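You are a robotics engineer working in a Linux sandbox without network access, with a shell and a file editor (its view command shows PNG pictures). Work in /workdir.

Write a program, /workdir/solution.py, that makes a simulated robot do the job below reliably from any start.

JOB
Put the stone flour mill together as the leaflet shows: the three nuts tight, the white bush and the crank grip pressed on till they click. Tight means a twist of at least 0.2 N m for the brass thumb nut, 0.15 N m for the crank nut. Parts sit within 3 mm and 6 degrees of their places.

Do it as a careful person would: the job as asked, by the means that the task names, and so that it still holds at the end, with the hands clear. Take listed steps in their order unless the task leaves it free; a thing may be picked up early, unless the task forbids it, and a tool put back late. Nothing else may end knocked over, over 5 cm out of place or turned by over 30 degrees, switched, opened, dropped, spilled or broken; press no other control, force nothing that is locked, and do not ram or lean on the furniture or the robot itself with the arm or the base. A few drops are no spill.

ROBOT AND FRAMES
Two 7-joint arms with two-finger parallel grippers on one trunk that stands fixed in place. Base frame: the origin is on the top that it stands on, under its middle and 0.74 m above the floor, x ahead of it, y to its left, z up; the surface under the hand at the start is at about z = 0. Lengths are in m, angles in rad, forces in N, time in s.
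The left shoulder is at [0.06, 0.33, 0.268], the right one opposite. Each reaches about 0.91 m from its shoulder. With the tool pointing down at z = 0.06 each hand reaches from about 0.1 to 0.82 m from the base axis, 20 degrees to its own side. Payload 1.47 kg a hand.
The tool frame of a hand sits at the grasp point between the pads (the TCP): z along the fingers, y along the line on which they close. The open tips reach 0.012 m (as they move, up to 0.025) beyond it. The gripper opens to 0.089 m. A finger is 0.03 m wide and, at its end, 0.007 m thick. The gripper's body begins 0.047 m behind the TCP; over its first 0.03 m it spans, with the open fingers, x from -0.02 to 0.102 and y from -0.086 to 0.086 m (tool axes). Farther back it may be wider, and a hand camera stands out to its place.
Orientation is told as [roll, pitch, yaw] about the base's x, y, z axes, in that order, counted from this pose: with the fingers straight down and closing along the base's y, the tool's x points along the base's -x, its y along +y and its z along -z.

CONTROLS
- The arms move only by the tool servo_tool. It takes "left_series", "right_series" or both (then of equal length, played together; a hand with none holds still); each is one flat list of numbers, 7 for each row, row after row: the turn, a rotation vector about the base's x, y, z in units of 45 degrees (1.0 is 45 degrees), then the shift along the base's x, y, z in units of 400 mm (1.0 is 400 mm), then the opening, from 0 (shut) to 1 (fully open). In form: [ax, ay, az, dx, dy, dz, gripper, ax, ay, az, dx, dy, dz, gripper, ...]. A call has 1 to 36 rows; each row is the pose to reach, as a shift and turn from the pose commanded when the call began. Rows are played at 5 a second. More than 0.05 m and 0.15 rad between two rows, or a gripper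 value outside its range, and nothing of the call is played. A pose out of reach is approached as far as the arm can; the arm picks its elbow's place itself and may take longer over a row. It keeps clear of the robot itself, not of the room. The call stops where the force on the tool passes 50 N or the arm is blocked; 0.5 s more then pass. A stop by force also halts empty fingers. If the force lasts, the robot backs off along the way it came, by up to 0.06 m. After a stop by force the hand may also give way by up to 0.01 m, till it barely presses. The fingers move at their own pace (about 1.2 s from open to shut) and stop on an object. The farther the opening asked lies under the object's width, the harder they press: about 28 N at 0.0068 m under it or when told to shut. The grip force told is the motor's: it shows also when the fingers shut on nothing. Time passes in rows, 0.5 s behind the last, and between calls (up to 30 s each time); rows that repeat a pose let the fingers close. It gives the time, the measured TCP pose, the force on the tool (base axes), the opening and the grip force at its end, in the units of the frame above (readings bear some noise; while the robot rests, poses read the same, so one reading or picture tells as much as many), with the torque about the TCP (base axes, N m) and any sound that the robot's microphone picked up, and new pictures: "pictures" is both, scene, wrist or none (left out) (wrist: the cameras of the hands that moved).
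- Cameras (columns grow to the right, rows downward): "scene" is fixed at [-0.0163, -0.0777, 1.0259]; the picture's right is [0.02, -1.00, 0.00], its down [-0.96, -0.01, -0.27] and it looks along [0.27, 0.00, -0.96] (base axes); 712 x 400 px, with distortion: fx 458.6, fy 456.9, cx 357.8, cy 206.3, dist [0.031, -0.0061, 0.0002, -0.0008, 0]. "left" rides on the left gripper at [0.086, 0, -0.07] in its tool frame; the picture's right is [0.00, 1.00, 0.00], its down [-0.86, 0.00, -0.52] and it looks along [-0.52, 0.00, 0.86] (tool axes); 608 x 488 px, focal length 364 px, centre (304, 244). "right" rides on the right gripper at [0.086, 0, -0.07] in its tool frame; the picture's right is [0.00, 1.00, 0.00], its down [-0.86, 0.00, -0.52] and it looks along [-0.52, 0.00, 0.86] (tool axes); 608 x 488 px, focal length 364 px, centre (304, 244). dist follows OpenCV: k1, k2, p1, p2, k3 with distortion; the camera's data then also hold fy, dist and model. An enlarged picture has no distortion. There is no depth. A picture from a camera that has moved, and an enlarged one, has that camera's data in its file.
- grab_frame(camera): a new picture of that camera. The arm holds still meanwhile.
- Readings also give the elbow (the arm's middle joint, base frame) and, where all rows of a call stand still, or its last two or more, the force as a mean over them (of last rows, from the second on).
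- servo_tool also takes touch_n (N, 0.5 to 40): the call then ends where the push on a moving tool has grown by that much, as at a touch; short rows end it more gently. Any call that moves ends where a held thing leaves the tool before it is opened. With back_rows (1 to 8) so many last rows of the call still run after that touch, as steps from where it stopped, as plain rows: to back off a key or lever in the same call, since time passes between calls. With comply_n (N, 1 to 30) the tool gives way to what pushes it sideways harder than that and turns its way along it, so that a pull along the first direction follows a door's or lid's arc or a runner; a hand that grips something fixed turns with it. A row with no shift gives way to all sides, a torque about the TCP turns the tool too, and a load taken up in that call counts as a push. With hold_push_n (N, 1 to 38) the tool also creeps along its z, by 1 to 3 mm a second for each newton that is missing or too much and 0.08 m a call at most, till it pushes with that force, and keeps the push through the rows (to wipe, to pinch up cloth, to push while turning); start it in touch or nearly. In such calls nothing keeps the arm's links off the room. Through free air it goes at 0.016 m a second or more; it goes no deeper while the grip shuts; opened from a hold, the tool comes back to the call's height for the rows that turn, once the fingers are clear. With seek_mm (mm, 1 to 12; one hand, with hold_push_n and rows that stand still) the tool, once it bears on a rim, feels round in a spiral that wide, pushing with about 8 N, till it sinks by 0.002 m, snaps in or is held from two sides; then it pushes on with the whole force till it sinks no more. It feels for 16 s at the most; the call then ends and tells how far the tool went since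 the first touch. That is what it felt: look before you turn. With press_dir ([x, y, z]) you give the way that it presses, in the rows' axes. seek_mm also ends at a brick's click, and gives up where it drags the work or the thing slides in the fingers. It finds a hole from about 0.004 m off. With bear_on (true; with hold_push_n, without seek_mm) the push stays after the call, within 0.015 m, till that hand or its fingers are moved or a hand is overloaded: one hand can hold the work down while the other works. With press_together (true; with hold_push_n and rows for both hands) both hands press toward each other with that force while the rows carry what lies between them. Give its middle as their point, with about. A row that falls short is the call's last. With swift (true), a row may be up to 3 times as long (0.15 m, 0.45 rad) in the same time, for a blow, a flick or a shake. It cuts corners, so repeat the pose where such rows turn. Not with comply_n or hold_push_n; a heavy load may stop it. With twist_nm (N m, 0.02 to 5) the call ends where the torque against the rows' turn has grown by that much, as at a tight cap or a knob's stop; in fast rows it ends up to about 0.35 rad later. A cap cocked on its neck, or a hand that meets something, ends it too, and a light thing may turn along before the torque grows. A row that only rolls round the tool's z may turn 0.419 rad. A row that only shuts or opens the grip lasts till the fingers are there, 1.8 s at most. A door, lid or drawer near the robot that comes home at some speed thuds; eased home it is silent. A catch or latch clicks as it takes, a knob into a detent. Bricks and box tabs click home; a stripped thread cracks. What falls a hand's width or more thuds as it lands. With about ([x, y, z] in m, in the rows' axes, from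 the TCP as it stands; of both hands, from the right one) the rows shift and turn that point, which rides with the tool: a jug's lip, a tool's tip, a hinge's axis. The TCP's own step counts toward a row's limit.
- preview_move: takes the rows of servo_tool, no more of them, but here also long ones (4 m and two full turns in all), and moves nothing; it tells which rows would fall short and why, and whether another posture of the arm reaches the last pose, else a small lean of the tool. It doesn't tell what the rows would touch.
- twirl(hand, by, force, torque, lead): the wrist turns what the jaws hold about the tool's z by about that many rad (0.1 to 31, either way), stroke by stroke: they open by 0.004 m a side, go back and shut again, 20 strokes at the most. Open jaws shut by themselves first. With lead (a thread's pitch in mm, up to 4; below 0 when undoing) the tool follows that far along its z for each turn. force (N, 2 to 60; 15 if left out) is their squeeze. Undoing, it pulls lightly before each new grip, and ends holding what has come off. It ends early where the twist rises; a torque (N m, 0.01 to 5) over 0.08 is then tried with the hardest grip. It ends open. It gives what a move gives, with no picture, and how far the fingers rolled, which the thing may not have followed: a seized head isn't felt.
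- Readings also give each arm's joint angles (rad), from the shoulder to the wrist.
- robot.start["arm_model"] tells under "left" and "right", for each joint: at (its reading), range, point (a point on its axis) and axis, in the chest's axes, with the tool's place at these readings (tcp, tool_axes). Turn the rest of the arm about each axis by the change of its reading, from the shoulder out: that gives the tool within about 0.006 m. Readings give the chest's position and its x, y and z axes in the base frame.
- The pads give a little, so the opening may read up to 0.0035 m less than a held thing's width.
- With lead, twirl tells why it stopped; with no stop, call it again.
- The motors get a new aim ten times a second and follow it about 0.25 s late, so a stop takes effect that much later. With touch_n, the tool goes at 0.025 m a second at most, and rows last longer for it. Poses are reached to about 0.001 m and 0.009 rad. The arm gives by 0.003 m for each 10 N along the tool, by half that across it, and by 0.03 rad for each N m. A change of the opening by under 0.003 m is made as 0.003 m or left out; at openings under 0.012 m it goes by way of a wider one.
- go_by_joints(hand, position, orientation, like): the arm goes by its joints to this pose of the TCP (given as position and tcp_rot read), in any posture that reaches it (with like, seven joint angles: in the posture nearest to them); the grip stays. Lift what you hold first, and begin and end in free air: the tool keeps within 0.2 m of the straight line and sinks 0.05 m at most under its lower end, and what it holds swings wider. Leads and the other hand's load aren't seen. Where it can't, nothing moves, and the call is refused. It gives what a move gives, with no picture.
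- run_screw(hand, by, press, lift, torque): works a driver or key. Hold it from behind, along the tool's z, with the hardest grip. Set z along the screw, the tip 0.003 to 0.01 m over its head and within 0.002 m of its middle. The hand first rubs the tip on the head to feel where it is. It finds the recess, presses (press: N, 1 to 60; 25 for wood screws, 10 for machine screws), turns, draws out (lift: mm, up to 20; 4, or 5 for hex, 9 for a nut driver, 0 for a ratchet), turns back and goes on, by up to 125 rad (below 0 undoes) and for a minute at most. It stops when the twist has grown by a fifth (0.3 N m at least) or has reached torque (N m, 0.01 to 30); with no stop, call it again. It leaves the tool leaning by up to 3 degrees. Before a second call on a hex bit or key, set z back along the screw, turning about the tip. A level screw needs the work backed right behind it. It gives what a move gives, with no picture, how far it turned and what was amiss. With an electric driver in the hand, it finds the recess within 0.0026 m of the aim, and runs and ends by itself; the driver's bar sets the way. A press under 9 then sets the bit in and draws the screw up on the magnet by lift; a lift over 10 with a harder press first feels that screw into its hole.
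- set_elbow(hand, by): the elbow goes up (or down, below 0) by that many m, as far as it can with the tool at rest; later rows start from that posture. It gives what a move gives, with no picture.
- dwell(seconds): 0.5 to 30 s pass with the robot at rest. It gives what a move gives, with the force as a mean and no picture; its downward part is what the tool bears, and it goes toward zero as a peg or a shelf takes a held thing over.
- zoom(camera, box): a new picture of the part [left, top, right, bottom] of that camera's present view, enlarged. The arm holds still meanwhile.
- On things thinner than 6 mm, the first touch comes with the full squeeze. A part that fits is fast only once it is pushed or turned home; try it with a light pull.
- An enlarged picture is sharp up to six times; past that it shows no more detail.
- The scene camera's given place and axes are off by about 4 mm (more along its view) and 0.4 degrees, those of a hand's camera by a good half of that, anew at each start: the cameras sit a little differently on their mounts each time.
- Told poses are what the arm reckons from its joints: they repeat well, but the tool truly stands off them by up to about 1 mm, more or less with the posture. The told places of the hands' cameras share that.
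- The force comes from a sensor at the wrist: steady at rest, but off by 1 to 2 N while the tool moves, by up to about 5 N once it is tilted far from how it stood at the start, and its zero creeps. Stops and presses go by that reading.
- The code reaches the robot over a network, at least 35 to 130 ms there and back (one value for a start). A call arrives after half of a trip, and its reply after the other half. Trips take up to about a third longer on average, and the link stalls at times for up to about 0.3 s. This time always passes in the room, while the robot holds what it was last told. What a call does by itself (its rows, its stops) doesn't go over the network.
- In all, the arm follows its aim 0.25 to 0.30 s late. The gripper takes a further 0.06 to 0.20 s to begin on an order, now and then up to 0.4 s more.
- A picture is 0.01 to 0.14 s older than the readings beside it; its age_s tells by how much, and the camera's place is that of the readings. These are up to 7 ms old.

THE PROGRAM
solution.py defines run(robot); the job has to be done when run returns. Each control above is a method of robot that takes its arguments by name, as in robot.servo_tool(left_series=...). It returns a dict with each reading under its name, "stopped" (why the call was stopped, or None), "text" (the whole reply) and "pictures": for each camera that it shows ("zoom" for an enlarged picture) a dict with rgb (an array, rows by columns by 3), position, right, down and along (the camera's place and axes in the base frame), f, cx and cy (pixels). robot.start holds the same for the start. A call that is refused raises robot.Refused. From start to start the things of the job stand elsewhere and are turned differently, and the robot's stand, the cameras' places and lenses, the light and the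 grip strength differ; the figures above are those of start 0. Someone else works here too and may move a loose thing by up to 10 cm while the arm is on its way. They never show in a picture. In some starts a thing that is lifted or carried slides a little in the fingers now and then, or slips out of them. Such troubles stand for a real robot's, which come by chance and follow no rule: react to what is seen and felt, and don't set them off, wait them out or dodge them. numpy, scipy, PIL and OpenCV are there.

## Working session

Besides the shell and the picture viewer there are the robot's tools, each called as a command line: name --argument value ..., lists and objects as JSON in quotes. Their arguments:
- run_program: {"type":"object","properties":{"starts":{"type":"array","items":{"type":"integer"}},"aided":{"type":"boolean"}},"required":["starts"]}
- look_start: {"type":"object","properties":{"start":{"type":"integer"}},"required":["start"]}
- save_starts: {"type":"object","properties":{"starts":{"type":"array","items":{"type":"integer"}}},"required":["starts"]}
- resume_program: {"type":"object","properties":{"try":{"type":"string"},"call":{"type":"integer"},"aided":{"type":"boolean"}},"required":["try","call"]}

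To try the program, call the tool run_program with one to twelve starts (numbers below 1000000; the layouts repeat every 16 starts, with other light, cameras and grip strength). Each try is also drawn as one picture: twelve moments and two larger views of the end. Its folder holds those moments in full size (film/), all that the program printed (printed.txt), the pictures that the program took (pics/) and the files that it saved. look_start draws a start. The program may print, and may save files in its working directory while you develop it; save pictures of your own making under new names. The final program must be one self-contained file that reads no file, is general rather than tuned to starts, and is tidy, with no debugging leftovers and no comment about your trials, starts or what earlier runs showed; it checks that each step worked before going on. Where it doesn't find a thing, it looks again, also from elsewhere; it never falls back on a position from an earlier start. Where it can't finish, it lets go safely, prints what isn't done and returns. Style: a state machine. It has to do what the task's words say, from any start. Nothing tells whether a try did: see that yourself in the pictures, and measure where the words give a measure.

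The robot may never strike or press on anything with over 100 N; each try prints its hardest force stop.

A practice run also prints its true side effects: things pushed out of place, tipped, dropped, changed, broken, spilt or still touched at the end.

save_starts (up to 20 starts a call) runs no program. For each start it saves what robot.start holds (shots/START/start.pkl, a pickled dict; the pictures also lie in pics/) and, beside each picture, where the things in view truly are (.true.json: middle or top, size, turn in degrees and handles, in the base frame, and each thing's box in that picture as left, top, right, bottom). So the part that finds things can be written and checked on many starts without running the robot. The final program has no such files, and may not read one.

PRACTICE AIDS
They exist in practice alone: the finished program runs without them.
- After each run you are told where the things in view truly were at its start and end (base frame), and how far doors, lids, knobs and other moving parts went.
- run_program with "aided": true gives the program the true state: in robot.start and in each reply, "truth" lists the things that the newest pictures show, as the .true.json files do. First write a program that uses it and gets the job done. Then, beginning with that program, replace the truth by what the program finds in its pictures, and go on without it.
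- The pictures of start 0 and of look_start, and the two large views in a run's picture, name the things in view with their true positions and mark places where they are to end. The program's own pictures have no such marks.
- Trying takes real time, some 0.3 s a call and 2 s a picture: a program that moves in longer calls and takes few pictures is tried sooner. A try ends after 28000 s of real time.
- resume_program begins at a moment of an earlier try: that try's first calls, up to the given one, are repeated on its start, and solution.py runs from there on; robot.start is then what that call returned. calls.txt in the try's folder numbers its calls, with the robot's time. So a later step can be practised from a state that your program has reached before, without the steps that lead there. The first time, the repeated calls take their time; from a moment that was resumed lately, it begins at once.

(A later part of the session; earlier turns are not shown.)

```bash
cd /workdir/work; cat lg; wc -l ../runs/040_start125/log.txt; ./lg 040_start125 1 200 220
```

```text
#!/bin/bash
awk -v a=$2 -v b=$3 '{ if (match($0,/\[call [0-9]+/)) c=substr($0,RSTART+6,RLENGTH-6)+0; if (c>=a && c<=b) print }' /workdir/runs/$1*/log.txt | grep -vE '^(\[call|LOCATE|CHECK|CHOOSE|    thing)' | sed 's/ turn \[[^]]* \([^ ]*\) *\]/ yaw \1/; s/  */ /g' | cut -c1-${4:-140}
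260 ../runs/040_start125/log.txt
 errand cork pad left from [143.94 247.22 4. ] to [248. 248. 0.] ease 0.77 w 47.2 lean 0.60 q7 -0.1 0.5
 fit 001 cork pad d [-0.16 0.41 0. ] yaw -0. share 0.89 n 392
GRASP [call 43 t 93 real 187]
 fit 002 cork pad d [ 1.1 -0.67 -0. ] yaw -0. share 0.87 n 362
 fit 003 cork pad d [-0.44 -0.01 0.54] yaw share 0.90 n 362
 width 47.5 F [0.2 0.1 0.3] grip 27.1 off [ 0.88 -0.41 1.9 ]
SET_DOWN [call 47 t 99 real 199]
 fit 004 cork pad d [ 0.11 -0.01 -0.02] yaw -0. share 0.92 n 362
 fit 005 cork pad d [ 0.05 -0.37 0. ] yaw 0. share 0.93 n 393
 errand cork pad right from [248.05 247.63 4. ] to SEAT ease 0.60 w 47.2 lean 0.00 q7 -0.3 -0.3
 fit 006 cork pad d [ 0.53 -0.56 0. ] yaw 0. share 0.72 n 461
GRASP [call 61 t 124 real 248]
 fit 007 cork pad d [0.05 0.5 0. ] yaw -0. share 0.74 n 458
 fit 008 cork pad d [ 0.65 0.06 -0.72] yaw share 0.92 n 459
 width 47.5 F [ 0.3 0.1 -0.3] grip 27.2 off [ 0.67 -0.02 0.29]
ALIGN [call 65 t 130 real 259]
 fit 009 cork pad d [ 0.19 0.01 -0.19] yaw share 0.81 n 459
 fit 010 base d [ 0.56 0.48 -0. ] yaw -0.3 share 0.93 n 654
 fit 011 base d [ 0.56 0.48 -0. ] yaw -0.3 share 0.93 n 654
INSERT [call 70 t 134 real 272]
 -- [ 0.09 0.58 32. ] F [ 0. -0.2 0. ] stopped in row 21 
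 -- [ 0.01 0.15 33.1 ] F [ 0. -0.1 -0.1] stopped in row 4 ( 
 !! call 73 servo_tool {'stopped in row 3 (right hand)': 'it sank and bears again, or is held from two sides; the commanded pose is now the measured one'}
 -- [ 0.1 -0.4 -7. ] F [0.6 0.8 0.2] stopped in row 3 ( SEEK
 -- [-0.07 -0.1 26.11] F [ 0.3 -0.1 0.1] stopped in row 4 ( 
 fit 012 cork pad d [ 0.05 -0.04 -0.07] yaw share 0.38 n 454
 fit 013 cork pad d [-0.51 -0.02 -0.56] yaw share 0.82 n 451
cork pad: it stuck 23 mm from its seat
 at [ 0.61 0.2 130.93] seat [ 0. 0. 51.] F [ 0.4 0.3 -0.2]
RECOVER [call 76 t 147 real 300]
SET_DOWN [call 77 t 148 real 302]
 fit 014 cork pad d [-0.13 0.01 -0.1 ] yaw share 0.86 n 452
 fit 015 cork pad d [-0.05 0.37 -0. ] yaw 0. share 0.67 n 460
 errand cork pad right from [231.95 -55.63 4. ] to SEAT ease 1.16 w 47.2 lean 0.00 q7 0.5 0.2
 fit 016 cork pad d [ 0.09 -0.05 0. ] yaw -0. share 0.76 n 461
 fit 017 cork pad d [-0.43 -0.07 0. ] yaw 0. share 0.76 n 461
 errand cork pad right from [231.61 -55.75 4. ] to SEAT ease 1.16 w 47.2 lean 0.00 q7 0.5 0.2
 fit 018 cork pad d [-0.03 0.01 0. ] yaw -0. share 0.73 n 461
GRASP [call 89 t 164 real 337]
 fit 019 cork pad d [0.46 0.56 0. ] yaw 0. share 0.74 n 458
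 fit 020 cork pad d [ 0.48 -0. -0.47] yaw share 0.84 n 458
 width 47.9 F [ 0.2 0.3 -0.4] grip 27.9 off [ 0.17 0.05 -0.21]
ALIGN [call 93 t 170 real 347]
 fit 021 cork pad d [ 0.44 -0.02 -0.47] yaw share 0.81 n 458
 fit 022 base d [0.32 0.11 0. ] yaw 0.1 share 0.92 n 639
 fit 023 base d [0.32 0.11 0. ] yaw 0.1 share 0.92 n 639
INSERT [call 98 t 175 real 358]
 -- [-0.29 -0.2 3.5 ] F [ 0.3 -0.2 0.7] stopped in row 36 
 at [ 0.28 -0.28 51.4 ] seat [ 0. 0. 51.] F [ 0.3 -0.2 0.7]
 fit 024 cork pad d [-0.05 -0.35 0. ] yaw 0. share 0.68 n 430
cork pad: in place
 errand brass nut right from [117.07 43.97 8.5 ] to [184. -56. 0.] ease 1.07 w 25.4 lean 0.40 q7 0.6 0.9
 fit 025 brass nut d [0.11 0.49 0. ] yaw -0. share 0.93 n 366
GRASP [call 106 t 192 real 385]
 fit 026 brass nut d [ 0. -0.15 0. ] yaw 0. share 0.91 n 423
 fit 027 brass nut d [ 0.09 0.06 -0.15] yaw share 0.92 n 421
 width 25.2 F [ 0.2 0. -0.7] grip 28.0 off [-0.78 -0.04 -0.15]
SET_DOWN [call 110 t 197 real 397]
 fit 028 brass nut d [-0.21 -0. 0.2 ] yaw share 0.94 n 421
 fit 029 brass nut d [-0.25 0.16 0. ] yaw 0. share 0.93 n 369
 errand lid right from [192.27 81.28 6.95] to [248. -72. 0.] ease 1.15 w 59.0 lean 0.00 q7 -1.6 0.7
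 fit 030 lid d [-0.45 -0.06 -0. ] yaw 0. share 0.66 n 494
GRASP [call 121 t 213 real 428]
 fit 031 lid d [0.19 0.11 0. ] yaw -0. share 0.74 n 463
 fit 032 lid d [ 0.36 0.08 -0.37] yaw share 0.80 n 462
 width 58.7 F [ 0.1 0. -0.5] grip 27.4 off [ 0.2 -0.05 -0.01]
SET_DOWN [call 125 t 220 real 442]
 fit 033 lid d [-0.01 -0. -0.1 ] yaw share 0.25 n 466
 fit 034 lid d [-0.02 -0.04 4.74] yaw share 0.91 n 461
 fit 035 lid d [0.52 0.93 0. ] yaw 0. share 0.82 n 497
 errand drawer left from [ 97.36 -113.79 16.3 ] to SEAT ease 0.54 w 57.8 lean 0.00 q7 -0.2 -2.2
 fit 036 drawer d [ 0.1 -0.18 -0. ] yaw 0.3 share 0.79 n 522
 fit 037 drawer d [ 0.37 1.84 -0. ] yaw 0.2 share 0.34 n 602
 fit 038 drawer d [-0.18 -2.01 -0. ] yaw 0.2 share 0.49 n 594
GRASP [call 139 t 246 real 493]
 fit 039 drawer d [ 0.13 -0.37 -0. ] yaw -0. share 0.70 n 482
 fit 040 drawer d [-0.49 0.04 0.3 ] yaw share 0.75 n 483
 width 57.6 F [-0.1 0.1 -0.5] grip 27.5 off [ 0.44 -0.62 0.45]
ALIGN [call 143 t 254 real 507]
 fit 041 drawer d [-0.2 0.18 0.26] yaw -0. share 0.77 n 483
 fit 042 base d [-0.68 -1.16 -0. ] yaw 0.1 share 0.84 n 477
 fit 043 base d [-0.68 -1.16 -0. ] yaw 0.1 share 0.84 n 477
SLIDE [call 148 t 260 real 523]
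 fit 044 drawer d [-0.05 0.1 0.02] yaw share 0.78 n 483
 -- [0.3 0.13 0.4 ] F [-0.1 0.1 -0.4] None 
SHUT [call 154 t 272 real 548]
 fit 045 drawer d [-0.71 0.99 -0. ] yaw 0.1 share 0.70 n 392
 -- [-5.09 -0.06 -0.22] F [-1.3 -0.4 -0.3] stopped in row 27 
 fit 046 base d [-0.48 1.18 -0. ] yaw 0. share 0.86 n 348
 fit 047 base d [-0.48 1.18 -0. ] yaw 0. share 0.86 n 348
 fit 048 drawer d [ 1.56 -0.95 -0. ] yaw -0. share 0.92 n 65
drawer: shut
 at [ 1.01 -44.57 9.2 ]
 errand spring left from [267.01 199.66 7.4 ] to SEAT ease 0.67 w 14.0 lean 0.00 q7 -1.3 -1.0
 fit 049 spring d [ 1.11 -0.08 -0. ] yaw -0. share 0.85 n 310
GRASP [call 167 t 298 real 595]
 fit 050 spring d [-0.5 -0.69 0. ] yaw -0. share 0.73 n 114
 fit 051 spring d [ 0.58 0.06 -0.45] yaw share 0.32 n 303
 width 14.0 F [ 0. -0.1 -0.2] grip 27.9 off [0.77 0.35 0.13]
ALIGN [call 171 t 304 real 605]
 fit 052 spring d [ 1.84 0. -1.67] yaw share 0.69 n 303
 fit 053 base d [ 1.04 -0.15 -0. ] yaw -0. share 0.88 n 587
 fit 054 base d [ 1.04 -0.15 -0. ] yaw -0. share 0.88 n 587
INSERT [call 176 t 308 real 616]
 -- [-0.45 -0.7 25. ] F [-0.6 -0.4 0.7] stopped in row 20 
 -- [ 0.59 0.15 25.4 ] F [-0.9 -0.4 0.4] stopped in row 5 ( 
 !! call 179 servo_tool {'stopped in row 3 (left hand)': 'it sank and bears again, or is held from two sides; the commanded pose is now the measured one'}
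 -- [ -0.8 -0.3 -21.8] F [-0.1 0.3 0.7] stopped in row 3 ( SEEK
 fit 055 spring d [ 2.04 -0.01 -1.8 ] yaw share 0.62 n 303
 at [ 0.85 -0.74 58.6 ] seat [ 0. 0. 59.] F [-0.1 0.3 0.7]
 fit 056 spring d [ 0.56 -0.18 0. ] yaw 0. share 0.89 n 257
spring: in place
 errand bed stone right from [270.67 330.07 8. ] to SEAT ease 0.53 w 48.0 lean 0.00 q7 -0.3 -0.3
bed stone: could not look at a part from close by: the right hand did not get there
RECOVER [call 187 t 332 real 661]
 errand bed stone right from [270.67 330.07 8. ] to SEAT ease 0.53 w 48.0 lean 0.00 q7 -0.8 -0.8
 !! call 189 go_by_joints {'stops so far': '1, the hardest at 62 N', 'stopped (right hand)': 'the force on the tool passed its limit at 62 N (the readings are from after the stop); the commanded pose is now the measured 
bed stone: could not look at a part from close by: the right hand did not get there
RECOVER [call 189 t 334 real 665]
 !! call 190 dwell {'stops so far': '1, the hardest at 62 N'}
 errand bed stone right from [270.67 330.07 8. ] to SEAT ease 0.53 w 48.0 lean 0.00 q7 -0.8 -0.8
 !! call 191 go_by_joints {'stops so far': '2, the hardest at 62 N', 'stopped (right hand)': 'the force on the tool passed its limit at 51 N (the readings are from after the stop); the commanded pose is now the measured 
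bed stone: could not look at a part from close by: the right hand did not get there
RECOVER [call 191 t 337 real 669]
 !! call 192 dwell {'stops so far': '2, the hardest at 62 N'}
 errand bed stone right from [270.67 330.07 8. ] to SEAT ease 0.53 w 48.0 lean 0.00 q7 -0.8 -0.8
 !! call 193 go_by_joints {'stops so far': '3, the hardest at 62 N', 'stopped (right hand)': 'the force on the tool passed its limit at 50 N (the readings are from after the stop); the commanded pose is now the measured 
bed stone: could not look at a part from close by: the right hand did not get there
RECOVER [call 193 t 340 real 672]
 !! call 194 dwell {'stops so far': '3, the hardest at 62 N'}
 errand bed stone right from [270.67 330.07 8. ] to SEAT ease 0.53 w 48.0 lean 0.00 q7 -0.8 -0.8
 !! call 195 go_by_joints {'stops so far': '4, the hardest at 62 N', 'stopped (right hand)': 'the force on the tool passed its limit at 50 N (the readings are from after the stop); the commanded pose is now the measured 
bed stone: could not look at a part from close by: the right hand did not get there
RECOVER [call 195 t 342 real 678]
 !! call 196 dwell {'stops so far': '4, the hardest at 62 N'}
 errand bed stone right from [270.67 330.07 8. ] to SEAT ease 0.53 w 48.0 lean 0.00 q7 -0.8 -0.8
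 !! call 197 go_by_joints {'stops so far': '5, the hardest at 62 N', 'stopped (right hand)': 'the force on the tool passed its limit at 50 N (the readings are from after the stop); the commanded pose is now the measured 
bed stone: could not look at a part from close by: the right hand did not get there
RECOVER [call 197 t 345 real 682]
 !! call 198 dwell {'stops so far': '5, the hardest at 62 N'}
 errand bed stone right from [270.67 330.07 8. ] to SEAT ease 0.53 w 48.0 lean 0.00 q7 -0.8 -0.8
 !! call 199 go_by_joints {'stops so far': '6, the hardest at 62 N', 'stopped (right hand)': 'the force on the tool passed its limit at 57 N (the readings are from after the stop); the commanded pose is now the measured 
bed stone: could not look at a part from close by: the right hand did not get there
RECOVER [call 199 t 348 real 686]
 !! call 200 dwell {'stops so far': '6, the hardest at 62 N'}
 errand bed stone right from [270.67 330.07 8. ] to SEAT ease 0.53 w 48.0 lean 0.00 q7 -0.8 -0.8
 !! call 201 go_by_joints {'stops so far': '7, the hardest at 62 N', 'stopped (right hand)': 'the force on the tool passed its limit at 50 N (the readings are from after the stop); the commanded pose is now the measured 
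bed stone: could not look at a part from close by: the right hand did not get there
```

```bash
cd /workdir/work; cat src/d_arm.py
```

```text
# ---------------------------------------------------------------- the arms

OPEN = 0.0888
DOWN = np.diag([-1.0, 1.0, -1.0])
MOUNT = Pose((0.0855, 0.0, -0.0695), turned((0.0, -0.5436, 0.0)) @ about_z(math.pi / 2))
SIDES = ("left", "right")
UPPER_ARM, FOREARM, ELBOW_SET, WRIST, WRIST_OFFSET = 0.2977, 0.3512, 0.2225, 0.247, 0.076
LINK_RADIUS = 0.055


class Trouble(Exception):
    """A step did not go as it should; the state machine decides what comes next."""


def hand_pose(p, yaw, pitch=0.0):
    """A tool pose with the fingers down, pitched about the line on which they close."""
    return Pose(p, about_z(yaw) @ turned((0.0, pitch, 0.0)) @ DOWN)


def tip_length(opening):
    """How far the finger tips reach beyond the TCP."""
    return math.sqrt(0.055 ** 2 - (0.035465 - (OPEN - opening) / 2) ** 2) - 0.030


def line(start, goal, step=0.04, turn=0.13):
    """Rows from one pose straight to another."""
    swing = turn_of(goal.R @ start.R.T)
    count = max(1, math.ceil(np.linalg.norm(goal.p - start.p) / step), math.ceil(np.linalg.norm(swing) / turn))
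    return [Pose(start.p + (goal.p - start.p) * share, turned(swing * share) @ start.R)
            for share in np.arange(1, count + 1) / count]


def path(start, legs):
    """Rows along several legs, each a goal with the length of its rows."""
    rows = []
    for goal, step in legs:
        rows += line(rows[-1] if rows else start, goal, step)
    return rows


def fingers(opening):
    """The two fingers as solids in the tool's frame."""
    half, tip = opening / 2 / MM, tip_length(opening) / MM
    return [Box(-15, 15, side * half, side * (half + thick), tip - high, tip - low)
            for side in (-1, 1) for thick, low, high in ((7.3, 0, 11), (14, 11, 58))]


def hand_body(opening):
    """The rest of the gripper, its camera and the wrist as solids in the tool's frame."""
    half, tip = opening / 2 / MM, tip_length(opening) / MM
    knuckle = min(86, half + 50)
    return [Box(-19, 19, -half - 25, half + 25, -70, tip - 58), Box(-27, 27, -50, 50, -100, -47),
            Box(-19, 19, -knuckle, knuckle, -100, -min(35 + 0.6 * half, 58)), Box(-38, 38, -50, 50, -160, -100),
            Box(27, 103, -17, 17, -100, -62), Box(-56, -35, -25, 25, -118, -78), Box(-46, 46, -46, 46, -300, -160)]


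def finger_lines(opening):
    """The straight edges of the fingers that their own camera sees."""
    half, tip = opening / 2 / MM, tip_length(opening) / MM - 1.25
    lines = []
    for s in (-1, 1):
        lines += [[(-10, s * half, tip), (10, s * half, tip)],
                  [(-14, s * half, tip - 5), (-14, s * half, tip - 32)],
                  [(15, s * (half + 6.95), tip - 5), (15, s * (half + 6.95), tip - 16)]]
    return [Wire(points, closed=False) for points in lines]


def camera_mount(pictures):
    """How a camera sits on its hand, from where its pictures show the open fingers."""
    freedom = Freedom((8 * MM,) * 3, (5 * MM,) * 3 + (0.003,) * 3, pivot=MOUNT.p)
    mounts = [fit_model(finger_lines(OPEN), Pose(), [View(picture, MOUNT)], freedom).pose.inverse for picture in pictures]
    shift = np.median([mount.p for mount in mounts], axis=0)
    return min(mounts, key=lambda mount: np.linalg.norm(mount.p - shift)) @ MOUNT


class Arm:
    """One arm: its latest readings, the pose it was last told, what it holds, and its camera."""

    def __init__(self, robot, side):
        self.robot, self.side = robot, side
        self.sign = 1 if side == "left" else -1
        self.model = {name: np.array(value, float) for name, value in robot.start["arm_model"][side].items()}
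        self.chest = np.array(robot.start["chest position"], float)
        self.shoulder = self.chest + self.model["point"][0]
        self.parking = hand_pose(self.shoulder * (1, 1, 0) + (0.02, self.sign * 0.42, 0.35), -self.sign * TURN / 4)
        self.mount, self.lens, self.grey = MOUNT, robot.start["pictures"][side], None
        self.opening = self.gripped = OPEN
        self.load = self.in_hand = self.retreat = None
        self.clicks = 0
        self.note(robot.start)
        self.aim = self.tool

    def note(self, reply):
        def reading(name):
            return np.array(reply[f"{self.side}_{name}"], float)

        self.tool = Pose(reading("position"), Rotation.from_euler("xyz", reading("tcp_rot")).as_matrix() @ DOWN)
        self.force, self.joints = reading("wrist_force"), reading("joint angles")
        self.width, self.squeeze = float(reading("gripper_width")), float(reading("gripper_force"))
        self.clicks += any(sound in str(reply.get("heard")) for sound in ("snap", "click"))
        self.reply = reply
        if self.load:
            self.load.pose = self.tool @ self.in_hand

    @property
    def laden(self):
        """Whether the jaws still stand at the width of the part that they took."""
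        return self.load is not None and self.width > self.gripped - 3 * MM

    @property
    def spine(self):
        """Points along the arm from its foot to its wrist."""
        return np.vstack([np.linspace(self.shoulder * (1, 1, 0), self.shoulder, 9), self.frames(self.joints)[1]])

    # -- posture

    def posture(self, pose):
        """The joint angles that reach a pose with the elbow straight up, and the spare reach."""
        hub, z = pose((0.0, 0.0, -WRIST)) - self.shoulder, pose.R[:, 2]
        forearm = unit(hub * (1, 1, 0))
        for _ in range(6):
            offset = unit(forearm - (forearm @ z) * z)
            x, y, up = hub - WRIST_OFFSET * offset
            bearing, out = math.atan2(y, x), math.hypot(x, y)
            span = math.hypot(out, up)
            bend = (UPPER_ARM ** 2 + span ** 2 - FOREARM ** 2) / (2 * UPPER_ARM * span)
            upper = math.atan2(up, out) + math.acos(min(max(bend, -1), 1))
            fore = math.atan2(up - UPPER_ARM * math.sin(upper), out - UPPER_ARM * math.cos(upper)) - ELBOW_SET
            forearm = np.array([math.cos(fore) * math.cos(bearing), math.cos(fore) * math.sin(bearing), math.sin(fore)])
        across = np.array([-math.sin(bearing), math.cos(bearing), 0.0])
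        roll = angle_about(forearm, across, cross(forearm, z))
        wind = angle_about(z, offset, pose.R[:, 0])
        joints = np.array([-self.sign * bearing, 1.392 - upper, 0.0, 0.1815 + upper - fore, -self.sign * roll,
                           math.acos(min(max(forearm @ z, -1), 1)), -self.sign * wind])
        return joints, UPPER_ARM + FOREARM - 5 * MM - span

    def frames(self, joints):
        """The tool's pose at these joint angles, and points along the arm from the shoulder to the wrist."""
        pose, points = Pose(self.chest), []
        for point, R in zip(self.model["point"], turned(self.model["axis"] * (joints - self.model["at"])[:, None])):
            points.append(pose(point))
            pose = pose @ Pose(point - R @ point, R)
        links = np.vstack([np.linspace(points[a], points[b], 6)[1:] for a, b in ((1, 3), (3, 4))])
        return pose @ Pose(self.model["tcp"], self.model["tool_axes"].T), links

    def swing(self, start, goal):
        """What the arm passes through when its joints turn evenly from one posture to another."""
        count = 3 + int(np.abs(goal - start) @ (20, 15, 10, 15, 8, 8, 3))
        return [self.frames(joints) for joints in np.linspace(start, goal, count)]

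    def wound(self, pose, angle):
        """A pose with the fingers down, turned till the last joint stands at this angle."""
        return pose.spun(self.sign * (angle - self.posture(pose)[0][6]))

    def within_reach(self, pose):
        inward = unit((self.shoulder - pose.p) * (1, 1, 0))
        for _ in range(60):
            if self.posture(pose)[1] >= 0.008:
                break
            pose = pose.shifted(0.004 * inward)
        return pose

    # -- motion

    def series(self, rows):
        values, turn = [], np.zeros(3)
        for pose in rows:
            short = turn_of(pose.R @ self.aim.R.T)
            turn = short if np.linalg.norm(short - turn) < math.pi else short - TURN * unit(short)
            values += [*turn / (math.pi / 4), *(pose.p - self.aim.p) / 0.4, min(max(self.opening / OPEN, 0.0), 1.0)]
        return [float(value) for value in values]

    def servo(self, rows, **options):
        self.note(self.robot.servo_tool(**{f"{self.side}_series": self.series(rows)}, pictures="none", **options))

    def arrived(self, goal):
        """Tells whether the tool got to where it was sent, and keeps track of the pose it was told."""
        off, twist, load = self.tool.p - goal.p, turn_of(self.tool.R @ goal.R.T), np.linalg.norm(self.force)
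        there = np.linalg.norm(off) < (4 + 0.4 * load) * MM and np.linalg.norm(twist) < 0.04
        there, trust = there and not self.reply["stopped"], 0.15 * (load < 4)
        self.aim = Pose(goal.p + trust * off, turned(trust * twist) @ goal.R) if there else self.tool
        return there

    def play(self, rows, **options):
        """Plays rows and tells whether all of them were reached."""
        while rows:
            now, rows = rows[:36], rows[36:]
            self.servo(now, **options)
            if not self.arrived(now[-1]):
                return False
        return True

    def move(self, goal, step=0.04, **options):
        """Goes straight to a pose and comes to rest there."""
        return self.play(line(self.aim, goal, step) + [goal], **options)

    def roll(self, angle, step=0.4, **options):
        """Turns the tool clockwise about its own axis, once the jaws are at their opening."""
        angles = np.linspace(0, angle, 1 + math.ceil(abs(angle) / step))
        return self.play([self.aim @ flat(0, 0, yaw=part) for part in angles], **options)

    def wind_to(self, angle):
        """Rolls till the last joint stands at this angle, counted clockwise."""
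        return self.roll(angle + self.sign * self.joints[6])

    def set_opening(self, opening):
        self.opening = opening
        self.play([self.aim])

    def shut_on(self, width):
        """Shuts the jaws, and makes sure that they hold something of this width."""
        self.set_opening(0.0)
        if self.squeeze < 20:
            self.play([self.aim] * 3)
        if abs(self.width - width) > 2.5 * MM:
            raise Trouble(f"the jaws closed to {self.width / MM:.0f} mm")
        self.gripped = width

    def swing_to(self, goal, joints):
        """Goes by the joints to a pose and posture, or else along the same way in rows."""
        orientation = Rotation.from_matrix(goal.R @ DOWN).as_euler("xyz")
        try:
            self.note(self.robot.go_by_joints(hand=self.side, position=goal.p.tolist(),
                                              orientation=orientation.tolist(), like=joints.tolist()))
        except self.robot.Refused:
            stops = [tool for tool, _ in self.swing(self.joints, joints)[1:-1]] + [goal]
            return self.play(path(self.aim, [(stop, 0.04) for stop in stops]))
        return self.arrived(goal)

    def twirl(self, by, torque):
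        """Screws on what lies between the jaws, and tells whether the torque was reached."""
        self.note(self.robot.twirl(hand=self.side, by=by, torque=torque, lead=THREAD / MM))
        self.aim, self.opening = self.tool, self.width
        return "torque" in str(self.reply["stopped"])

    def back_off(self):
        """Opens the jaws a little and goes back to the free pose that the tool came from."""
        goal, self.retreat, self.opening = self.retreat, None, min(self.width + 0.016, OPEN)
        self.play([self.aim] + line(self.aim, Pose(goal.p, self.aim.R), 0.012))

    def lean(self, force):
        """Presses straight down till something clicks, making up for the arm's give."""
        outward, start = unit((self.aim.p - self.shoulder) * (1, 1, 0)), self.aim
        clicks = self.clicks
        for _ in range(16):
            more = min(force + 2 - self.force[2], 4)
            goal = self.aim.shifted(MM * (0.12 * self.force * (1, 1, 0) - more * (0.45 * UP + 0.2 * outward)))
            self.servo([goal])
            self.aim = self.tool if self.reply["stopped"] else goal
            sunk = start.p[2] - self.tool.p[2]
            if self.clicks > clicks or self.reply["stopped"] or self.force[2] > force or sunk > 6 * MM:
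                break
        self.move(start, 4 * MM)

    def haul(self, shift):
        """Drags a heavy thing over the table with part of its weight taken off, and then eases off."""
        start, end = self.aim, self.aim.raised(3 * MM).shifted(shift + 5 * MM * unit(shift))
        self.servo(path(start, [(start.raised(3 * MM), MM), (end, 4 * MM)]))
        self.aim = self.tool if self.reply["stopped"] else end
        self.move(Pose((*self.tool.p[:2], start.p[2]), start.R), 3 * MM)

    # -- the camera

    def view_of(self, picture, tool=None):
        tool = tool or self.tool
        return View(picture, tool @ self.mount, [(fingers(self.width), tool)])

    def shots(self, pictures):
        """Shots from wide pictures, each with the tool's pose and the robot's links.
        The first ones also tell how the camera sits and how it shows the table."""
        if self.grey is None:
            self.mount = camera_mount([picture for picture, _, _ in pictures])
            self.grey = table_grey([self.view_of(picture) for picture, _, _ in pictures])
        return [Shot(self.view_of(picture, tool), self.grey, links) for picture, tool, links in pictures]

    def picture(self):
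        return self.robot.grab_frame(camera=self.side)["pictures"][self.side]

    def close_view(self, points, margin=4 * MM):
        """An enlarged picture that takes in the given points."""
        whole = self.view_of(self.lens)
        size = whole.size.astype(float)
        pixels = np.clip(whole.project(points), 0, size)
        span = np.ptp(pixels, axis=0) + 2 * margin / abs(whole.grain(np.mean(points, axis=0)))
        half = size / 2 * np.clip((span / size).max(), 1 / 6, 1.0)
        middle = np.clip((pixels.min(0) + pixels.max(0)) / 2, half, size - half)
        box = [int(round(value)) for value in (*(middle - half), *(middle + half))]
        return self.view_of(self.robot.zoom(camera=self.side, box=box)["pictures"]["zoom"])
```

```bash
cd /workdir/work; cat src/e_room.py
```

```text
# ---------------------------------------------------------------- the room

def skin(box, gap):
    """Points on the faces of a box."""
    axes = [np.linspace(a, b, math.ceil((b - a) / gap) + 1) for a, b in zip(box.low, box.high)]
    points = np.array(np.meshgrid(*axes)).reshape(3, -1).T
    return points[(np.isclose(points, box.low) | np.isclose(points, box.high)).any(axis=1)]


@functools.lru_cache(maxsize=None)
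def hand_skin(millimetres):
    opening = millimetres * MM
    return np.vstack([skin(box, 8 * MM) for box in fingers(opening)]
                     + [skin(box, max(12 * MM, -0.2 * box.high[2])) for box in hand_body(opening)])


def hand_points(opening):
    """Points all over the fingers, the gripper, its camera and the wrist."""
    return hand_skin(round(min(max(opening, 0.0), OPEN) / MM))


def swept_points(opening):
    """The same for a hand that turns all the way round."""
    points = hand_points(opening)
    return np.vstack([points[i % 7::7] @ about_z(i * TURN / 16) for i in range(16)])


@functools.lru_cache(maxsize=None)
def solid_points(solid):
    if isinstance(solid, Lathe):
        return np.vstack([solid.at + level(arc(r, count=17), z) for r, z in solid.profile])
    return np.vstack([along(level(solid.loops[0], z), 6 * MM)[0] for z in (solid.low[2], solid.high[2])])


@functools.lru_cache(maxsize=None)
def part_points(kind):
    return np.vstack([solid_points(solid) for solid in kind.solids if not isinstance(solid, Wire)])


def column(x, y, top, radius=0.0, half=None, yaw=0.0):
    """An upright obstacle: a round one, or an oblong one of these half sizes."""
    return (x, y, math.cos(yaw), math.sin(yaw), *(half or (0.0, 0.0)), radius, top)


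def columns_of(solids, pose):
    for solid in solids:
        middle, half = pose((solid.low + solid.high) / 2), (solid.high - solid.low) / 2
        top = middle[2] + np.abs(pose.R[2]) @ half
        if isinstance(solid, Lathe) and abs(pose.R[2, 2]) > 0.95:
            yield column(*middle[:2], top, half[0])
        elif not isinstance(solid, Wire):
            level_axis = np.abs(pose.R[2]).argmin()
            yaw = math.atan2(pose.R[1, level_axis], pose.R[0, level_axis])
            yield column(*middle[:2], top, half=tuple((np.abs(about_z(-yaw) @ pose.R) @ half)[:2]), yaw=yaw)


def gaps(points, columns):
    """For each point and column, how far the point is beside it and how far above it."""
    x, y, c, s, a, b, radius, top = np.asarray(columns, np.float32).T
    points = np.asarray(points, np.float32)
    dx, dy = points[:, :1] - x, points[:, 1:2] - y
    u, v = np.abs(c * dx + s * dy) - a, np.abs(c * dy - s * dx) - b
    beside = np.hypot(np.maximum(u, 0), np.maximum(v, 0)) + np.minimum(np.maximum(u, v), 0) - radius
    return beside, points[:, 2:] - top


def clearance(points, columns, enough=0.04):
    """How near the points come to any column; below zero they are within one."""
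    low, high = points.min(axis=0), points.max(axis=0)
    beside, above = gaps([(*(low + high)[:2] / 2, low[2])], columns)
    near = (beside[0] < apart(low, high) / 2 + enough) & (above[0] < enough)
    if not near.any():
        return enough
    columns = np.asarray(columns)[near]
    beside, above = gaps(points[points[:, 2] < columns[:, 7].max() + enough], columns)
    gap = np.hypot(np.maximum(beside, 0), np.maximum(above, 0)) + np.minimum(np.maximum(beside, above), 0)
    return min(float(gap.min()), enough)


TRUNK = [column(0, 0, 0.05, 0.058), column(-0.022, 0, 0.118, half=(0.1, 0.03)), column(-0.03, 0, 1.0, 0.045)]


def foot_of(arm):
    return column(*arm.shoulder[:2], 0.34, 0.066)


@dataclass(eq=False)
class Thing:
    """A part on the table, in a hand or, with its step, on the mill. A stray one may lie any way up."""
    kind: Kind
    pose: Pose
    step: Step = None
    fast: bool = False
    stray: bool = False

    @property
    def middle(self):
        return self.pose(self.kind.middle)

    @property
    def corners(self):
        return self.pose(self.kind.corners)

    @property
    def top(self):
        return self.corners[:, 2].max()

    @property
    def period(self):
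        """The turn about the vertical after which it looks the same; none if it always does."""
        return self.kind.period if abs(self.pose.R[2, 2]) > 0.9 else TURN

    @property
    def outline(self):
        """Points round the ground that it covers."""
        hull = cv2.convexHull(np.float32(self.pose(part_points(self.kind))[:, :2]))
        return along(level(hull[:, 0].astype(float), 0), 4 * MM)[0]

    @property
    def columns(self):
        return list(columns_of(self.kind.solids, self.pose))


class Room:
    """What is known to stand within the arms' reach, the clutter that was there from the start, the spots seen to be
    table, the poses that an arm failed to get to, and the parts that were not where they were thought to be."""

    def __init__(self, arms):
        self.arms = arms
        self.things, self.clutter, self.foreign, self.holders, self.denied, self.doubts = [], [], [], [], [], []
        self.floor = np.zeros((0, 3))

    def other(self, arm):
        return self.arms[1 - self.arms.index(arm)]

    @property
    def mill(self):
        return [thing for thing in self.things if thing.step or thing.kind is BASE]

    @property
    def loose(self):
        return [thing for thing in self.things if not thing.step and thing.kind is not BASE]

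    @property
    def movable(self):
        """The loose parts that can be put aside; the shaft only stands in its holder."""
        return [thing for thing in self.loose if thing.kind is not SHAFT or thing.pose.lean > 0.5]

    @property
    def base(self):
        return self.fitted(BASE)

    def fitted(self, kind):
        return next(thing for thing in self.mill if thing.kind is kind)

    @property
    def fixed(self):
        """What is not to be moved, as columns."""
        return [*TRUNK, *self.clutter, *(holder.columns[0] for holder in self.holders)]

    def around(self, things):
        """Everything else that stands on the table, as columns."""
        return [*self.fixed, *map(foot_of, self.arms),
                *(piece for other in self.things if other not in things for piece in other.columns)]

    @property
    def missing(self):
        kit = collections.Counter([BASE] + [step.kind for step in LEAFLET])
        return list((kit - collections.Counter(thing.kind for thing in self.things)).elements())

    def add(self, things, shots):
        for thing in things:
            if thing.kind is BASE:
                thing.pose = lettered_way(thing, shots)
            elif thing.kind is HOLDER:
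                self.holders, thing = [thing], Thing(SHAFT, thing.pose.raised(5 * MM))
            self.things.append(thing)

    def done(self, step):
        return next((thing for thing in self.things if thing.step is step), None)

    def seat(self, step, mate=None):
        """Where a step's part comes to rest, going by the part it ends on or by another mate."""
        frame = self.fitted(mate or step.onto).pose
        home = flat(*frame(step.at * (1, 1, 0))[:2], step.at[2], frame.yaw)
        return drawn_out(home, step.proud) if step.kind is DRAWER else home.raised(step.proud)

    def move_mill(self, pose):
        before, after = (flat(*each.p[:2], yaw=each.yaw) for each in (self.base.pose, pose))
        for thing in self.mill:
            thing.pose = after @ before.inverse @ thing.pose

    def bodies(self, around):
        """The parts that may hide some of this one."""
        return [(thing.kind.solids, thing.pose) for thing in self.things
                if around.kind.solids[0] not in thing.kind.solids and apart(thing.middle, around.middle) < 0.2]


class Space:
    """What one arm has to keep clear of, with the other arm parked or at a given pose."""

    def __init__(self, room, arm, without=(), other_tool=None):
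        self.room, self.arm, other = room, arm, room.other(arm)
        tool, links = other.frames(other.posture(other_tool or other.parking)[0])
        columns = [*room.fixed, foot_of(other), *columns_of(fingers(0.05) + hand_body(0.05), tool),
                   *(column(x, y, z + LINK_RADIUS, LINK_RADIUS) for x, y, z in links),
                   *(piece for thing in room.things if thing not in without for piece in thing.columns)]
        self.for_links, self.for_hand = np.array(columns), np.array(columns + [foot_of(arm)])
        self.housing = other.shoulder + (0.025, 0, 0)

    def leeway(self, tool):
        """How far the gripper and its camera are from the zone that the robot keeps free round the other shoulder."""
        return min(apart(point, self.housing) - radius + np.interp(point[2], (0.13, 0.25, 0.4), (0.04, 0.0, -0.02))
                   for point, radius in ((tool((0, 0, -0.06)), 0.18), (tool(MOUNT.p), 0.145)))

    def lifted(self, pose, height):
        """A pose raised to a height, and moved over as far as it takes for the arm to get there."""
        pose = pose.raised(max(0.0, height - pose.p[2]))
        for _ in range(3):
            away = unit((pose.p - self.housing) * (1, 1, 0))
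            pose = self.arm.within_reach(pose.shifted(away * 1.2 * max(0.012 - self.leeway(pose), 0.0)))
        return pose

    def gap(self, tool, links, points):
        return min(clearance(tool(points), self.for_hand), clearance(links, self.for_links, 0.1) - LINK_RADIUS,
                   self.leeway(tool) + 0.012)

    def comfort(self, tool):
        """How far the arm is from its limits at a pose: above zero it gets there, from one on with room to spare."""
        joints, reach = self.arm.posture(tool)
        wrist = tool((0.0, 0.0, -WRIST))
        if any(arm is self.arm and apart(pose.p, tool.p) < 0.02 and pose.angle_to(tool) < 0.3
               for arm, pose in self.room.denied):
            return -1.0
        return min((2.75 - max(abs(joints[4]), abs(joints[6]))) / 0.6, (3.15 - joints[3]) / 0.1, (reach - 0.008) / 0.04,
                   (joints[5] - 0.05 - 0.3 * min(abs(joints[4]), 1)) / 0.15, self.leeway(tool) / 0.03,
                   *((apart(wrist, arm.shoulder) - 0.185) / 0.04 for arm in self.room.arms))

    def ease(self, tool, points, rise=0.06):
        """Like comfort, for a hand that comes down to a pose and has to pass what stands there."""
        comfort = min(self.comfort(tool), self.comfort(tool.raised(rise)))
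        if comfort < 0:
            return comfort
        links = self.arm.frames(self.arm.posture(tool)[0])[1]
        over_table = tool(points[points[:, 2] < -0.03])[:, 2].min()
        room = (min(self.gap(tool, links, points), over_table) - 3 * MM) / 0.012
        return min(comfort, room, 1.0) + 0.04 * (min(comfort, 3) + min(room, 3)) * (room > 0)

    def passage(self, start, goal, points, margin):
        """The stops (pose and joints) within a clear swing between two postures, close enough to follow it;
        None if it isn't clear. The margin is a function of the tool's place."""
        frames = self.arm.swing(start, goal)
        if any(self.gap(tool, links, points) < margin(tool.p) or tool(points)[:, 2].min() < 0.02 for tool, links in frames):
            return None
        places = np.array([tool.p for tool, _ in frames])
        bulge = np.linalg.norm(places - np.linspace(places[0], places[-1], len(places)), axis=1).max()
        sag = min(places[0, 2], places[-1, 2]) - places[:, 2].min()
        legs = math.ceil(math.sqrt(max(bulge / 0.16, sag / 0.035, 1.0)))
        return [(self.arm.frames(joints)[0], joints) for joints in np.linspace(start, goal, legs + 1)[1:-1]]

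    def ways(self, goal):
        """The stops of ways to above a goal: straight across and ever higher, and then with a detour."""
        arm = self.arm

        def ends(height):
            return [self.lifted(pose, height) for pose in (arm.aim, goal)]

        yield from map(ends, np.arange(0.06, 0.42, 0.02))
        for height in (0.3, 0.38, 0.2):
            (first, last), detours = ends(height), []
            for out, bearing, end in itertools.product((0.33, 0.45), np.arange(-1.6, 1.7, 0.4), (first, last)):
                stop = hand_pose(arm.shoulder * (1, 1, 0) + about_z(bearing) @ (out, 0, height), 0.0)
                detours.append(arm.wound(stop, arm.posture(end)[0][6]))
            detours.sort(key=lambda stop: apart(stop.p, first.p) + apart(stop.p, last.p))
            yield from ([first, stop, last] for stop in detours if self.comfort(stop) > 0)

    def route(self, goal, points):
        """The pose to rise to and the stops to swing through, on a way with room to spare or else a narrow one."""
        arm = self.arm
        here, plain = min(self.gap(*arm.frames(arm.joints), points), 0.005), arm.posture(arm.tool)[0]
        for margin in (lambda place: 0.018, lambda place: min(0.005, here - 2 * MM + 0.1 * apart(place, arm.tool.p)),
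                       lambda place: min(here, 0.0) - 3 * MM):
            for stops in self.ways(goal):
                postures, swings = [arm.posture(stop)[0] for stop in stops], []
                postures[0] = arm.joints + wrap(postures[0] - plain)
                for start, end, stop in zip(postures, postures[1:], stops[1:]):
                    between = self.passage(start, end, points, margin)
                    if between is None:
                        break
                    swings += [*between, (stop, end)]
                else:
                    return stops[0], swings
        return None
```

```bash
cd /workdir/runs/040_start125; ls; sed -n 178,196p calls.txt | cut -c1-420
```

```text
calls.txt
film
film.png
fits
log.txt
pics
printed.txt
solution.py
states
178 314.2 s servo_tool
179 318.1 s servo_tool
180 318.1 s zoom
181 320.2 s servo_tool
182 320.2 s zoom
183 322.2 s servo_tool
184 325.1 s go_by_joints
185 328.0 s go_by_joints
186 329.2 s servo_tool
187 331.9 s go_by_joints
188 332.9 s dwell
189 334.4 s go_by_joints
190 335.5 s dwell
191 337.1 s go_by_joints
192 338.1 s dwell
193 339.7 s go_by_joints
194 340.8 s dwell
195 342.3 s go_by_joints
196 343.4 s dwell
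```

```bash
cd /workdir/work; cat devlog.py; cat dg.py; ls ../runs/040_start125/states ../runs/040_start125/film; tail -30 ../runs/040_start125/printed.txt | cut -c1-400
```

```text
# ---- development harness: overlays, call counting, checkpoints
import os, glob, pickle, time, sys
np.set_printoptions(precision=2, suppress=True, linewidth=200)
os.makedirs('fits', exist_ok=True); os.makedirs('states', exist_ok=True)
_T0, _LIMIT, _SURVEYS = time.time(), 5400, 10
import builtins
_log = open('log.txt', 'a')
def print(*a, **k):
    builtins.print(*a, file=_log, flush=True)
    if isinstance(a[0], str) and a[0].startswith(('not done', 'DEV')) and not _dev.get('told'):
        _dev['told'] = True; builtins.print(*a)
_dev = dict(n=0, calls=0, t=0.0, key=None)
def snap(view, tag, solids=None, pose=None, bodies=(), guess=None):
    im = view.rgb[:, :, ::-1].copy()
    if solids is not None:
        step = max(0.7e-3, 4 * view.grain(pose.p))
        for u, v in contour(solids, pose, view, step, bodies)[1]:
            im[int(round(v)), int(round(u))] = im[int(round(v)), int(round(u)) - 1] = (0, 0, 255)
    _dev['n'] += 1
    name = '%03d_%s' % (_dev['n'], tag.replace(' ', '_'))
    cv2.putText(im, name, (4, 18), 0, 0.6, (0, 255, 255), 2)
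    cv2.imwrite('fits/%s.jpg' % name, im, [cv2.IMWRITE_JPEG_QUALITY, 93])
_fit_model = fit_model
def fit_model(solids, pose, views, freedom, bodies=()):
    fit = _fit_model(solids, pose, views, freedom, bodies)
    kinds = [k for k in globals().values() if isinstance(k, Kind) and any(s in k.solids for s in solids)]
    if kinds and _dev.get('snaps', True):
        snap(views[0], kinds[0].name, solids, fit.pose, bodies)
        m = kinds[0].middle
        print('    fit %03d %-12s d %s turn %s share %.2f n %d' % (_dev['n'], kinds[0].name, (fit.pose(m) - pose(m)) @ freedom.axes / MM, np.degrees(turn_of(fit.pose.R @ pose.R.T) @ freedom.axes).round(1), fit.share, fit.count))
    return fit
class Counted:
    def __init__(self, robot):
        self._robot, self.start, self.Refused = robot, robot.start, robot.Refused
    def __getattr__(self, name):
        def call(**kw):
            _dev['calls'] += 1
            try:
                reply = getattr(self._robot, name)(**kw)
            except self.Refused as e:
                _dev['calls'] -= 1
                print('REFUSED', name, {k: np.array(v) for k, v in kw.items() if 'series' not in k}, _dev.get(kw.get('hand')), str(e)[:300]); raise
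            odd = {k: v for k, v in reply.items() if k not in ('truth', 'text', 'pictures', 'stopped', 't', 'head pan, tilt', 'chest position', 'chest axes') and 'joints allow' not in k and 'times; it has' not in k and 'mean force' not in k and 'touch' not in k and 'as much as was asked' not in str(v)
                   and k.split('_', 1)[-1] not in ('position', 'tcp_rot', 'wrist_force', 'moment', 'gripper_width', 'gripper_force', 'joint angles', 'elbow')}
            if odd and name not in ('zoom', 'preview_move', 'grab_frame'): print('    !! call', _dev['calls'], name, str(odd)[:330])
            if 't' in reply and 'left_position' in reply:
                _dev['t'], _dev['key'] = reply['t'], _key(reply)
                for s in SIDES: _dev[s] = np.array(reply[s + '_joint angles'])
            return reply
        return call
def _key(reply):
    return '%.2f_%.3f' % (reply['t'], sum(reply['left_joint angles']) + 2 * sum(reply['right_joint angles']))
class _Saver(pickle.Pickler):
    def persistent_id(self, obj):
        if isinstance(obj, Counted): return 'robot'
        if isinstance(obj, Step) and obj in LEAFLET: return 'step:%d' % LEAFLET.index(obj)
        if isinstance(obj, Kind) or (isinstance(obj, type) and obj.__module__ == Pose.__module__):
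            for name, value in globals().items():
                if value is obj: return 'global:' + name
class _Loader(pickle.Unpickler):
    def persistent_load(self, key):
        if key == 'robot': return self.robot
        return LEAFLET[int(key[5:])] if key.startswith('step:') else globals()[key[7:]]
def checkpoint(job, tag=''):
    if _dev['key']:
        with open('states/%s.pkl' % _dev['key'], 'wb') as f: _Saver(f).dump((job, _dev['calls'], _dev['n']))
        print('[call %d t %.0f] %s' % (_dev['calls'], _dev['t'], tag))
def restored(robot):
    if robot.start.get('t', 0) > 0:
        paths = sorted(glob.glob('/workdir/runs/*_%s/states/*.pkl' % os.getcwd().split('_')[-1]), reverse=True)
        here = np.array(_key(robot.start).split('_'), float)
        path = min(paths, key=lambda p: round(np.abs(np.array(os.path.basename(p)[:-4].split('_'), float) - here) @ (1, 20), 1))
        print('here', here)
        with open(path, 'rb') as f:
            loader = _Loader(f); loader.robot = robot
            job, _dev['calls'], _dev['n'] = loader.load()
        print('restored', path)
        return job

def _trace(name):
    method = getattr(Job, name)
    def traced(self):
        if name in ('choose',): checkpoint(self)
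        t0 = time.process_time(); _dev['snaps'] = name != 'survey'
        print('%s  [call %d t %.0f real %.0f]' % (name.upper(), _dev['calls'], _dev['t'], time.time() - _T0), flush=True)
        if time.time() - _T0 > _LIMIT or (name == 'survey' and self.surveys >= _SURVEYS): print('DEV STOP'); return None
        try:
            nxt = method(self)
        finally:
            dt = time.process_time() - t0
            if dt > 1.5: print('    cpu %.1f' % dt)
        e = self.errand
        if name == 'survey':
            for t in self.room.loose + [t for t in self.room.things if t.kind is BASE]: print('    thing %-12s' % t.kind.name, t.middle / MM, 'yaw %.0f lean %.2f' % (math.degrees(t.pose.yaw), t.pose.lean))
        if name == 'choose' and nxt is State.LOCATE:
            tool = e.thing.pose @ e.grasp
            print('  errand', e.thing.kind.name, e.arm.side, 'from', e.thing.middle / MM, 'to', 'SEAT' if e.step else e.goal.p / MM, 'ease %.2f' % e.ease, 'w %.1f' % (e.hold.width / MM),
                  'lean %.2f' % (math.pi - tool.lean), 'q7 %.1f %.1f' % (e.arm.posture(tool)[0][6], e.arm.posture(e.goal @ e.grasp)[0][6]))
        if name == 'grasp' and e.arm.load: print('    width %.1f' % (e.arm.width / MM), 'F', e.arm.force, 'grip', e.arm.reply[e.arm.side + '_gripper_force'], 'off', (e.arm.in_hand.p - e.grasp.inverse.p) / MM)
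        if name == 'shut': print('    at', (self.room.base.pose.inverse @ self.room.fitted(DRAWER).pose).p / MM)
        if name in ('drag', 'shove'): print('    base', self.room.base.pose.p / MM, '%.1f' % math.degrees(self.room.base.pose.yaw))
        if name in ('insert', 'slide') and e.arm.load: print('    at', (self.room.base.pose.inverse @ e.arm.load.pose).p / MM, 'seat', self.step.at / MM, 'F', e.arm.force)
        return nxt
    setattr(Job, name, traced)
for _s in State:
    if hasattr(Job, _s.name.lower()): _trace(_s.name.lower())
_twirl, _servo, _clamp = Arm.twirl, Arm.servo, Job.clamp_crank
def _traced_twirl(self, *a):
    r = _twirl(self, *a); print('    twirl z %.1f q7 %.2f' % (self.tool.p[2] / MM, self.joints[6]), 'F', self.force, self.reply['stopped']); return r
def _traced_servo(self, rows, **o):
    _servo(self, rows, **o)
    if o.get('touch_n') and sys._getframe(2).f_code.co_name in ('slide', 'shut', 'insert', 'go_on') or o.get('seek_mm') or sys._getframe(1).f_code.co_name == 'haul': print('    --', (self.tool.p - rows[-1].p) / MM, 'F', self.force, str(self.reply['stopped'])[:18], 'SEEK' if o.get('seek_mm') else '')
    if sys._getframe(1).f_code.co_name == 'lean': print('    lean', self.tool.p / MM, 'F', self.force)
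    elif self.reply['stopped'] is None and (np.linalg.norm(self.tool.p - rows[-1].p) > 6 * MM or self.tool.angle_to(rows[-1]) > 0.04): print('    !! short', self.side, (self.tool.p - rows[-1].p) / MM, rows[-1].p, 'angle %.2f' % self.tool.angle_to(rows[-1]), self.joints)
def _traced_clamp(self, *a):
    r = _clamp(self, *a); arm = r[0]
    print('    clamp', arm.side, 'w %.1f' % (arm.width / MM), 'F', arm.force, 'grip', arm.reply[arm.side + '_gripper_force'], 'joints', arm.joints)
    snap(arm.view_of(arm.picture()), 'clamp'); return r
Arm.twirl, Arm.servo, Job.clamp_crank = _traced_twirl, _traced_servo, _traced_clamp
_roll, _twice = Arm.roll, Job.sight_twice
def _traced_roll(self, angle, *a, **o):
    t0 = time.time(); r = _roll(self, angle, *a, **o)
    if o: print('    roll %.1f' % angle, r, 'z %.1f w %.1f q7 %.2f' % (self.tool.p[2] / MM, self.width / MM, self.joints[6]), 'F', self.force, 'M', np.array(self.reply[self.side + '_moment']), 't %.0f real %.0f' % (_dev['t'], time.time() - t0), self.reply['stopped'], flush=True)
    return r
def _traced_twice(self, arm, thing):
    p = thing.pose.p; _twice(self, arm, thing); print('    twice', (thing.pose.p - p) / MM, 'z %.1f' % (thing.pose.p[2] / MM))
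Arm.roll, Job.sight_twice = _traced_roll, _traced_twice
def run(robot):
    robot = Counted(robot)
    job = restored(robot)
    job.run(State.CHOOSE) if job else Job(robot).run()
from why import *
import sys, pickle
class _L(pickle.Unpickler):
    def persistent_load(self, key):
        if key == 'robot': return None
        return LEAFLET[int(key[5:])] if key.startswith('step:') else globals().get(key[7:], Job)
def state_at(run, call):
    fs = sorted(glob.glob('/workdir/runs/%s*/states/*.pkl' % run), key=lambda f: float(os.path.basename(f).split('_')[0]))
    for f in fs:
        job, calls, n = _L(open(f, 'rb')).load()
        if calls >= call: return job
def show(job, thing, n=8):
    sp = job.planner.spaces((thing,)); print('thing', thing.kind.name, thing.middle, 'axis', thing.pose.R[:, 2], 'base', job.room.base.pose.p)
    picks = job.planner.picks(thing, sp, True)
    print(len(picks), 'picks', sum(p.ease > 0 for p in picks), 'feasible')
    for p in picks[:n]:
        t = thing.pose @ p.grasp
        print('  ', p.arm.side, 'lean %.2f ease %.2f' % (math.pi - t.lean, p.ease), 'rest %.2f' % p.rest.lean, 'leeway %.3f' % sp[p.arm].leeway(t), why(sp[p.arm], t, hand_points(p.hold.opening)))
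if __name__ == '__main__':
    for run, call, kind in (('035_start76', 439, LID), ('035_start77', 362, NUT), ('035_start78', 455, CRANK)):
        job = state_at(run, call)
        for thing in job.room.loose:
            if thing.kind is kind: show(job, thing)
../runs/040_start125/film:
00_0s.png
01_18s.png
02_37s.png
03_83s.png
04_102s.png
05_124s.png
06_148s.png
07_183s.png
08_217s.png
09_272s.png
10_322s.png
11_359s.png

../runs/040_start125/states:
109.30_8.098.pkl
159.00_13.341.pkl
161.90_10.930.pkl
184.80_10.560.pkl
206.30_13.766.pkl
231.90_11.202.pkl
272.30_5.249.pkl
291.30_8.422.pkl
320.20_6.249.pkl
332.90_7.300.pkl
335.50_7.272.pkl
338.10_7.214.pkl
340.80_7.155.pkl
343.40_7.123.pkl
346.00_7.107.pkl
348.60_7.063.pkl
351.20_7.037.pkl
353.90_7.023.pkl
356.40_7.019.pkl
58.70_8.381.pkl
not done: the bed stone is not fitted
```

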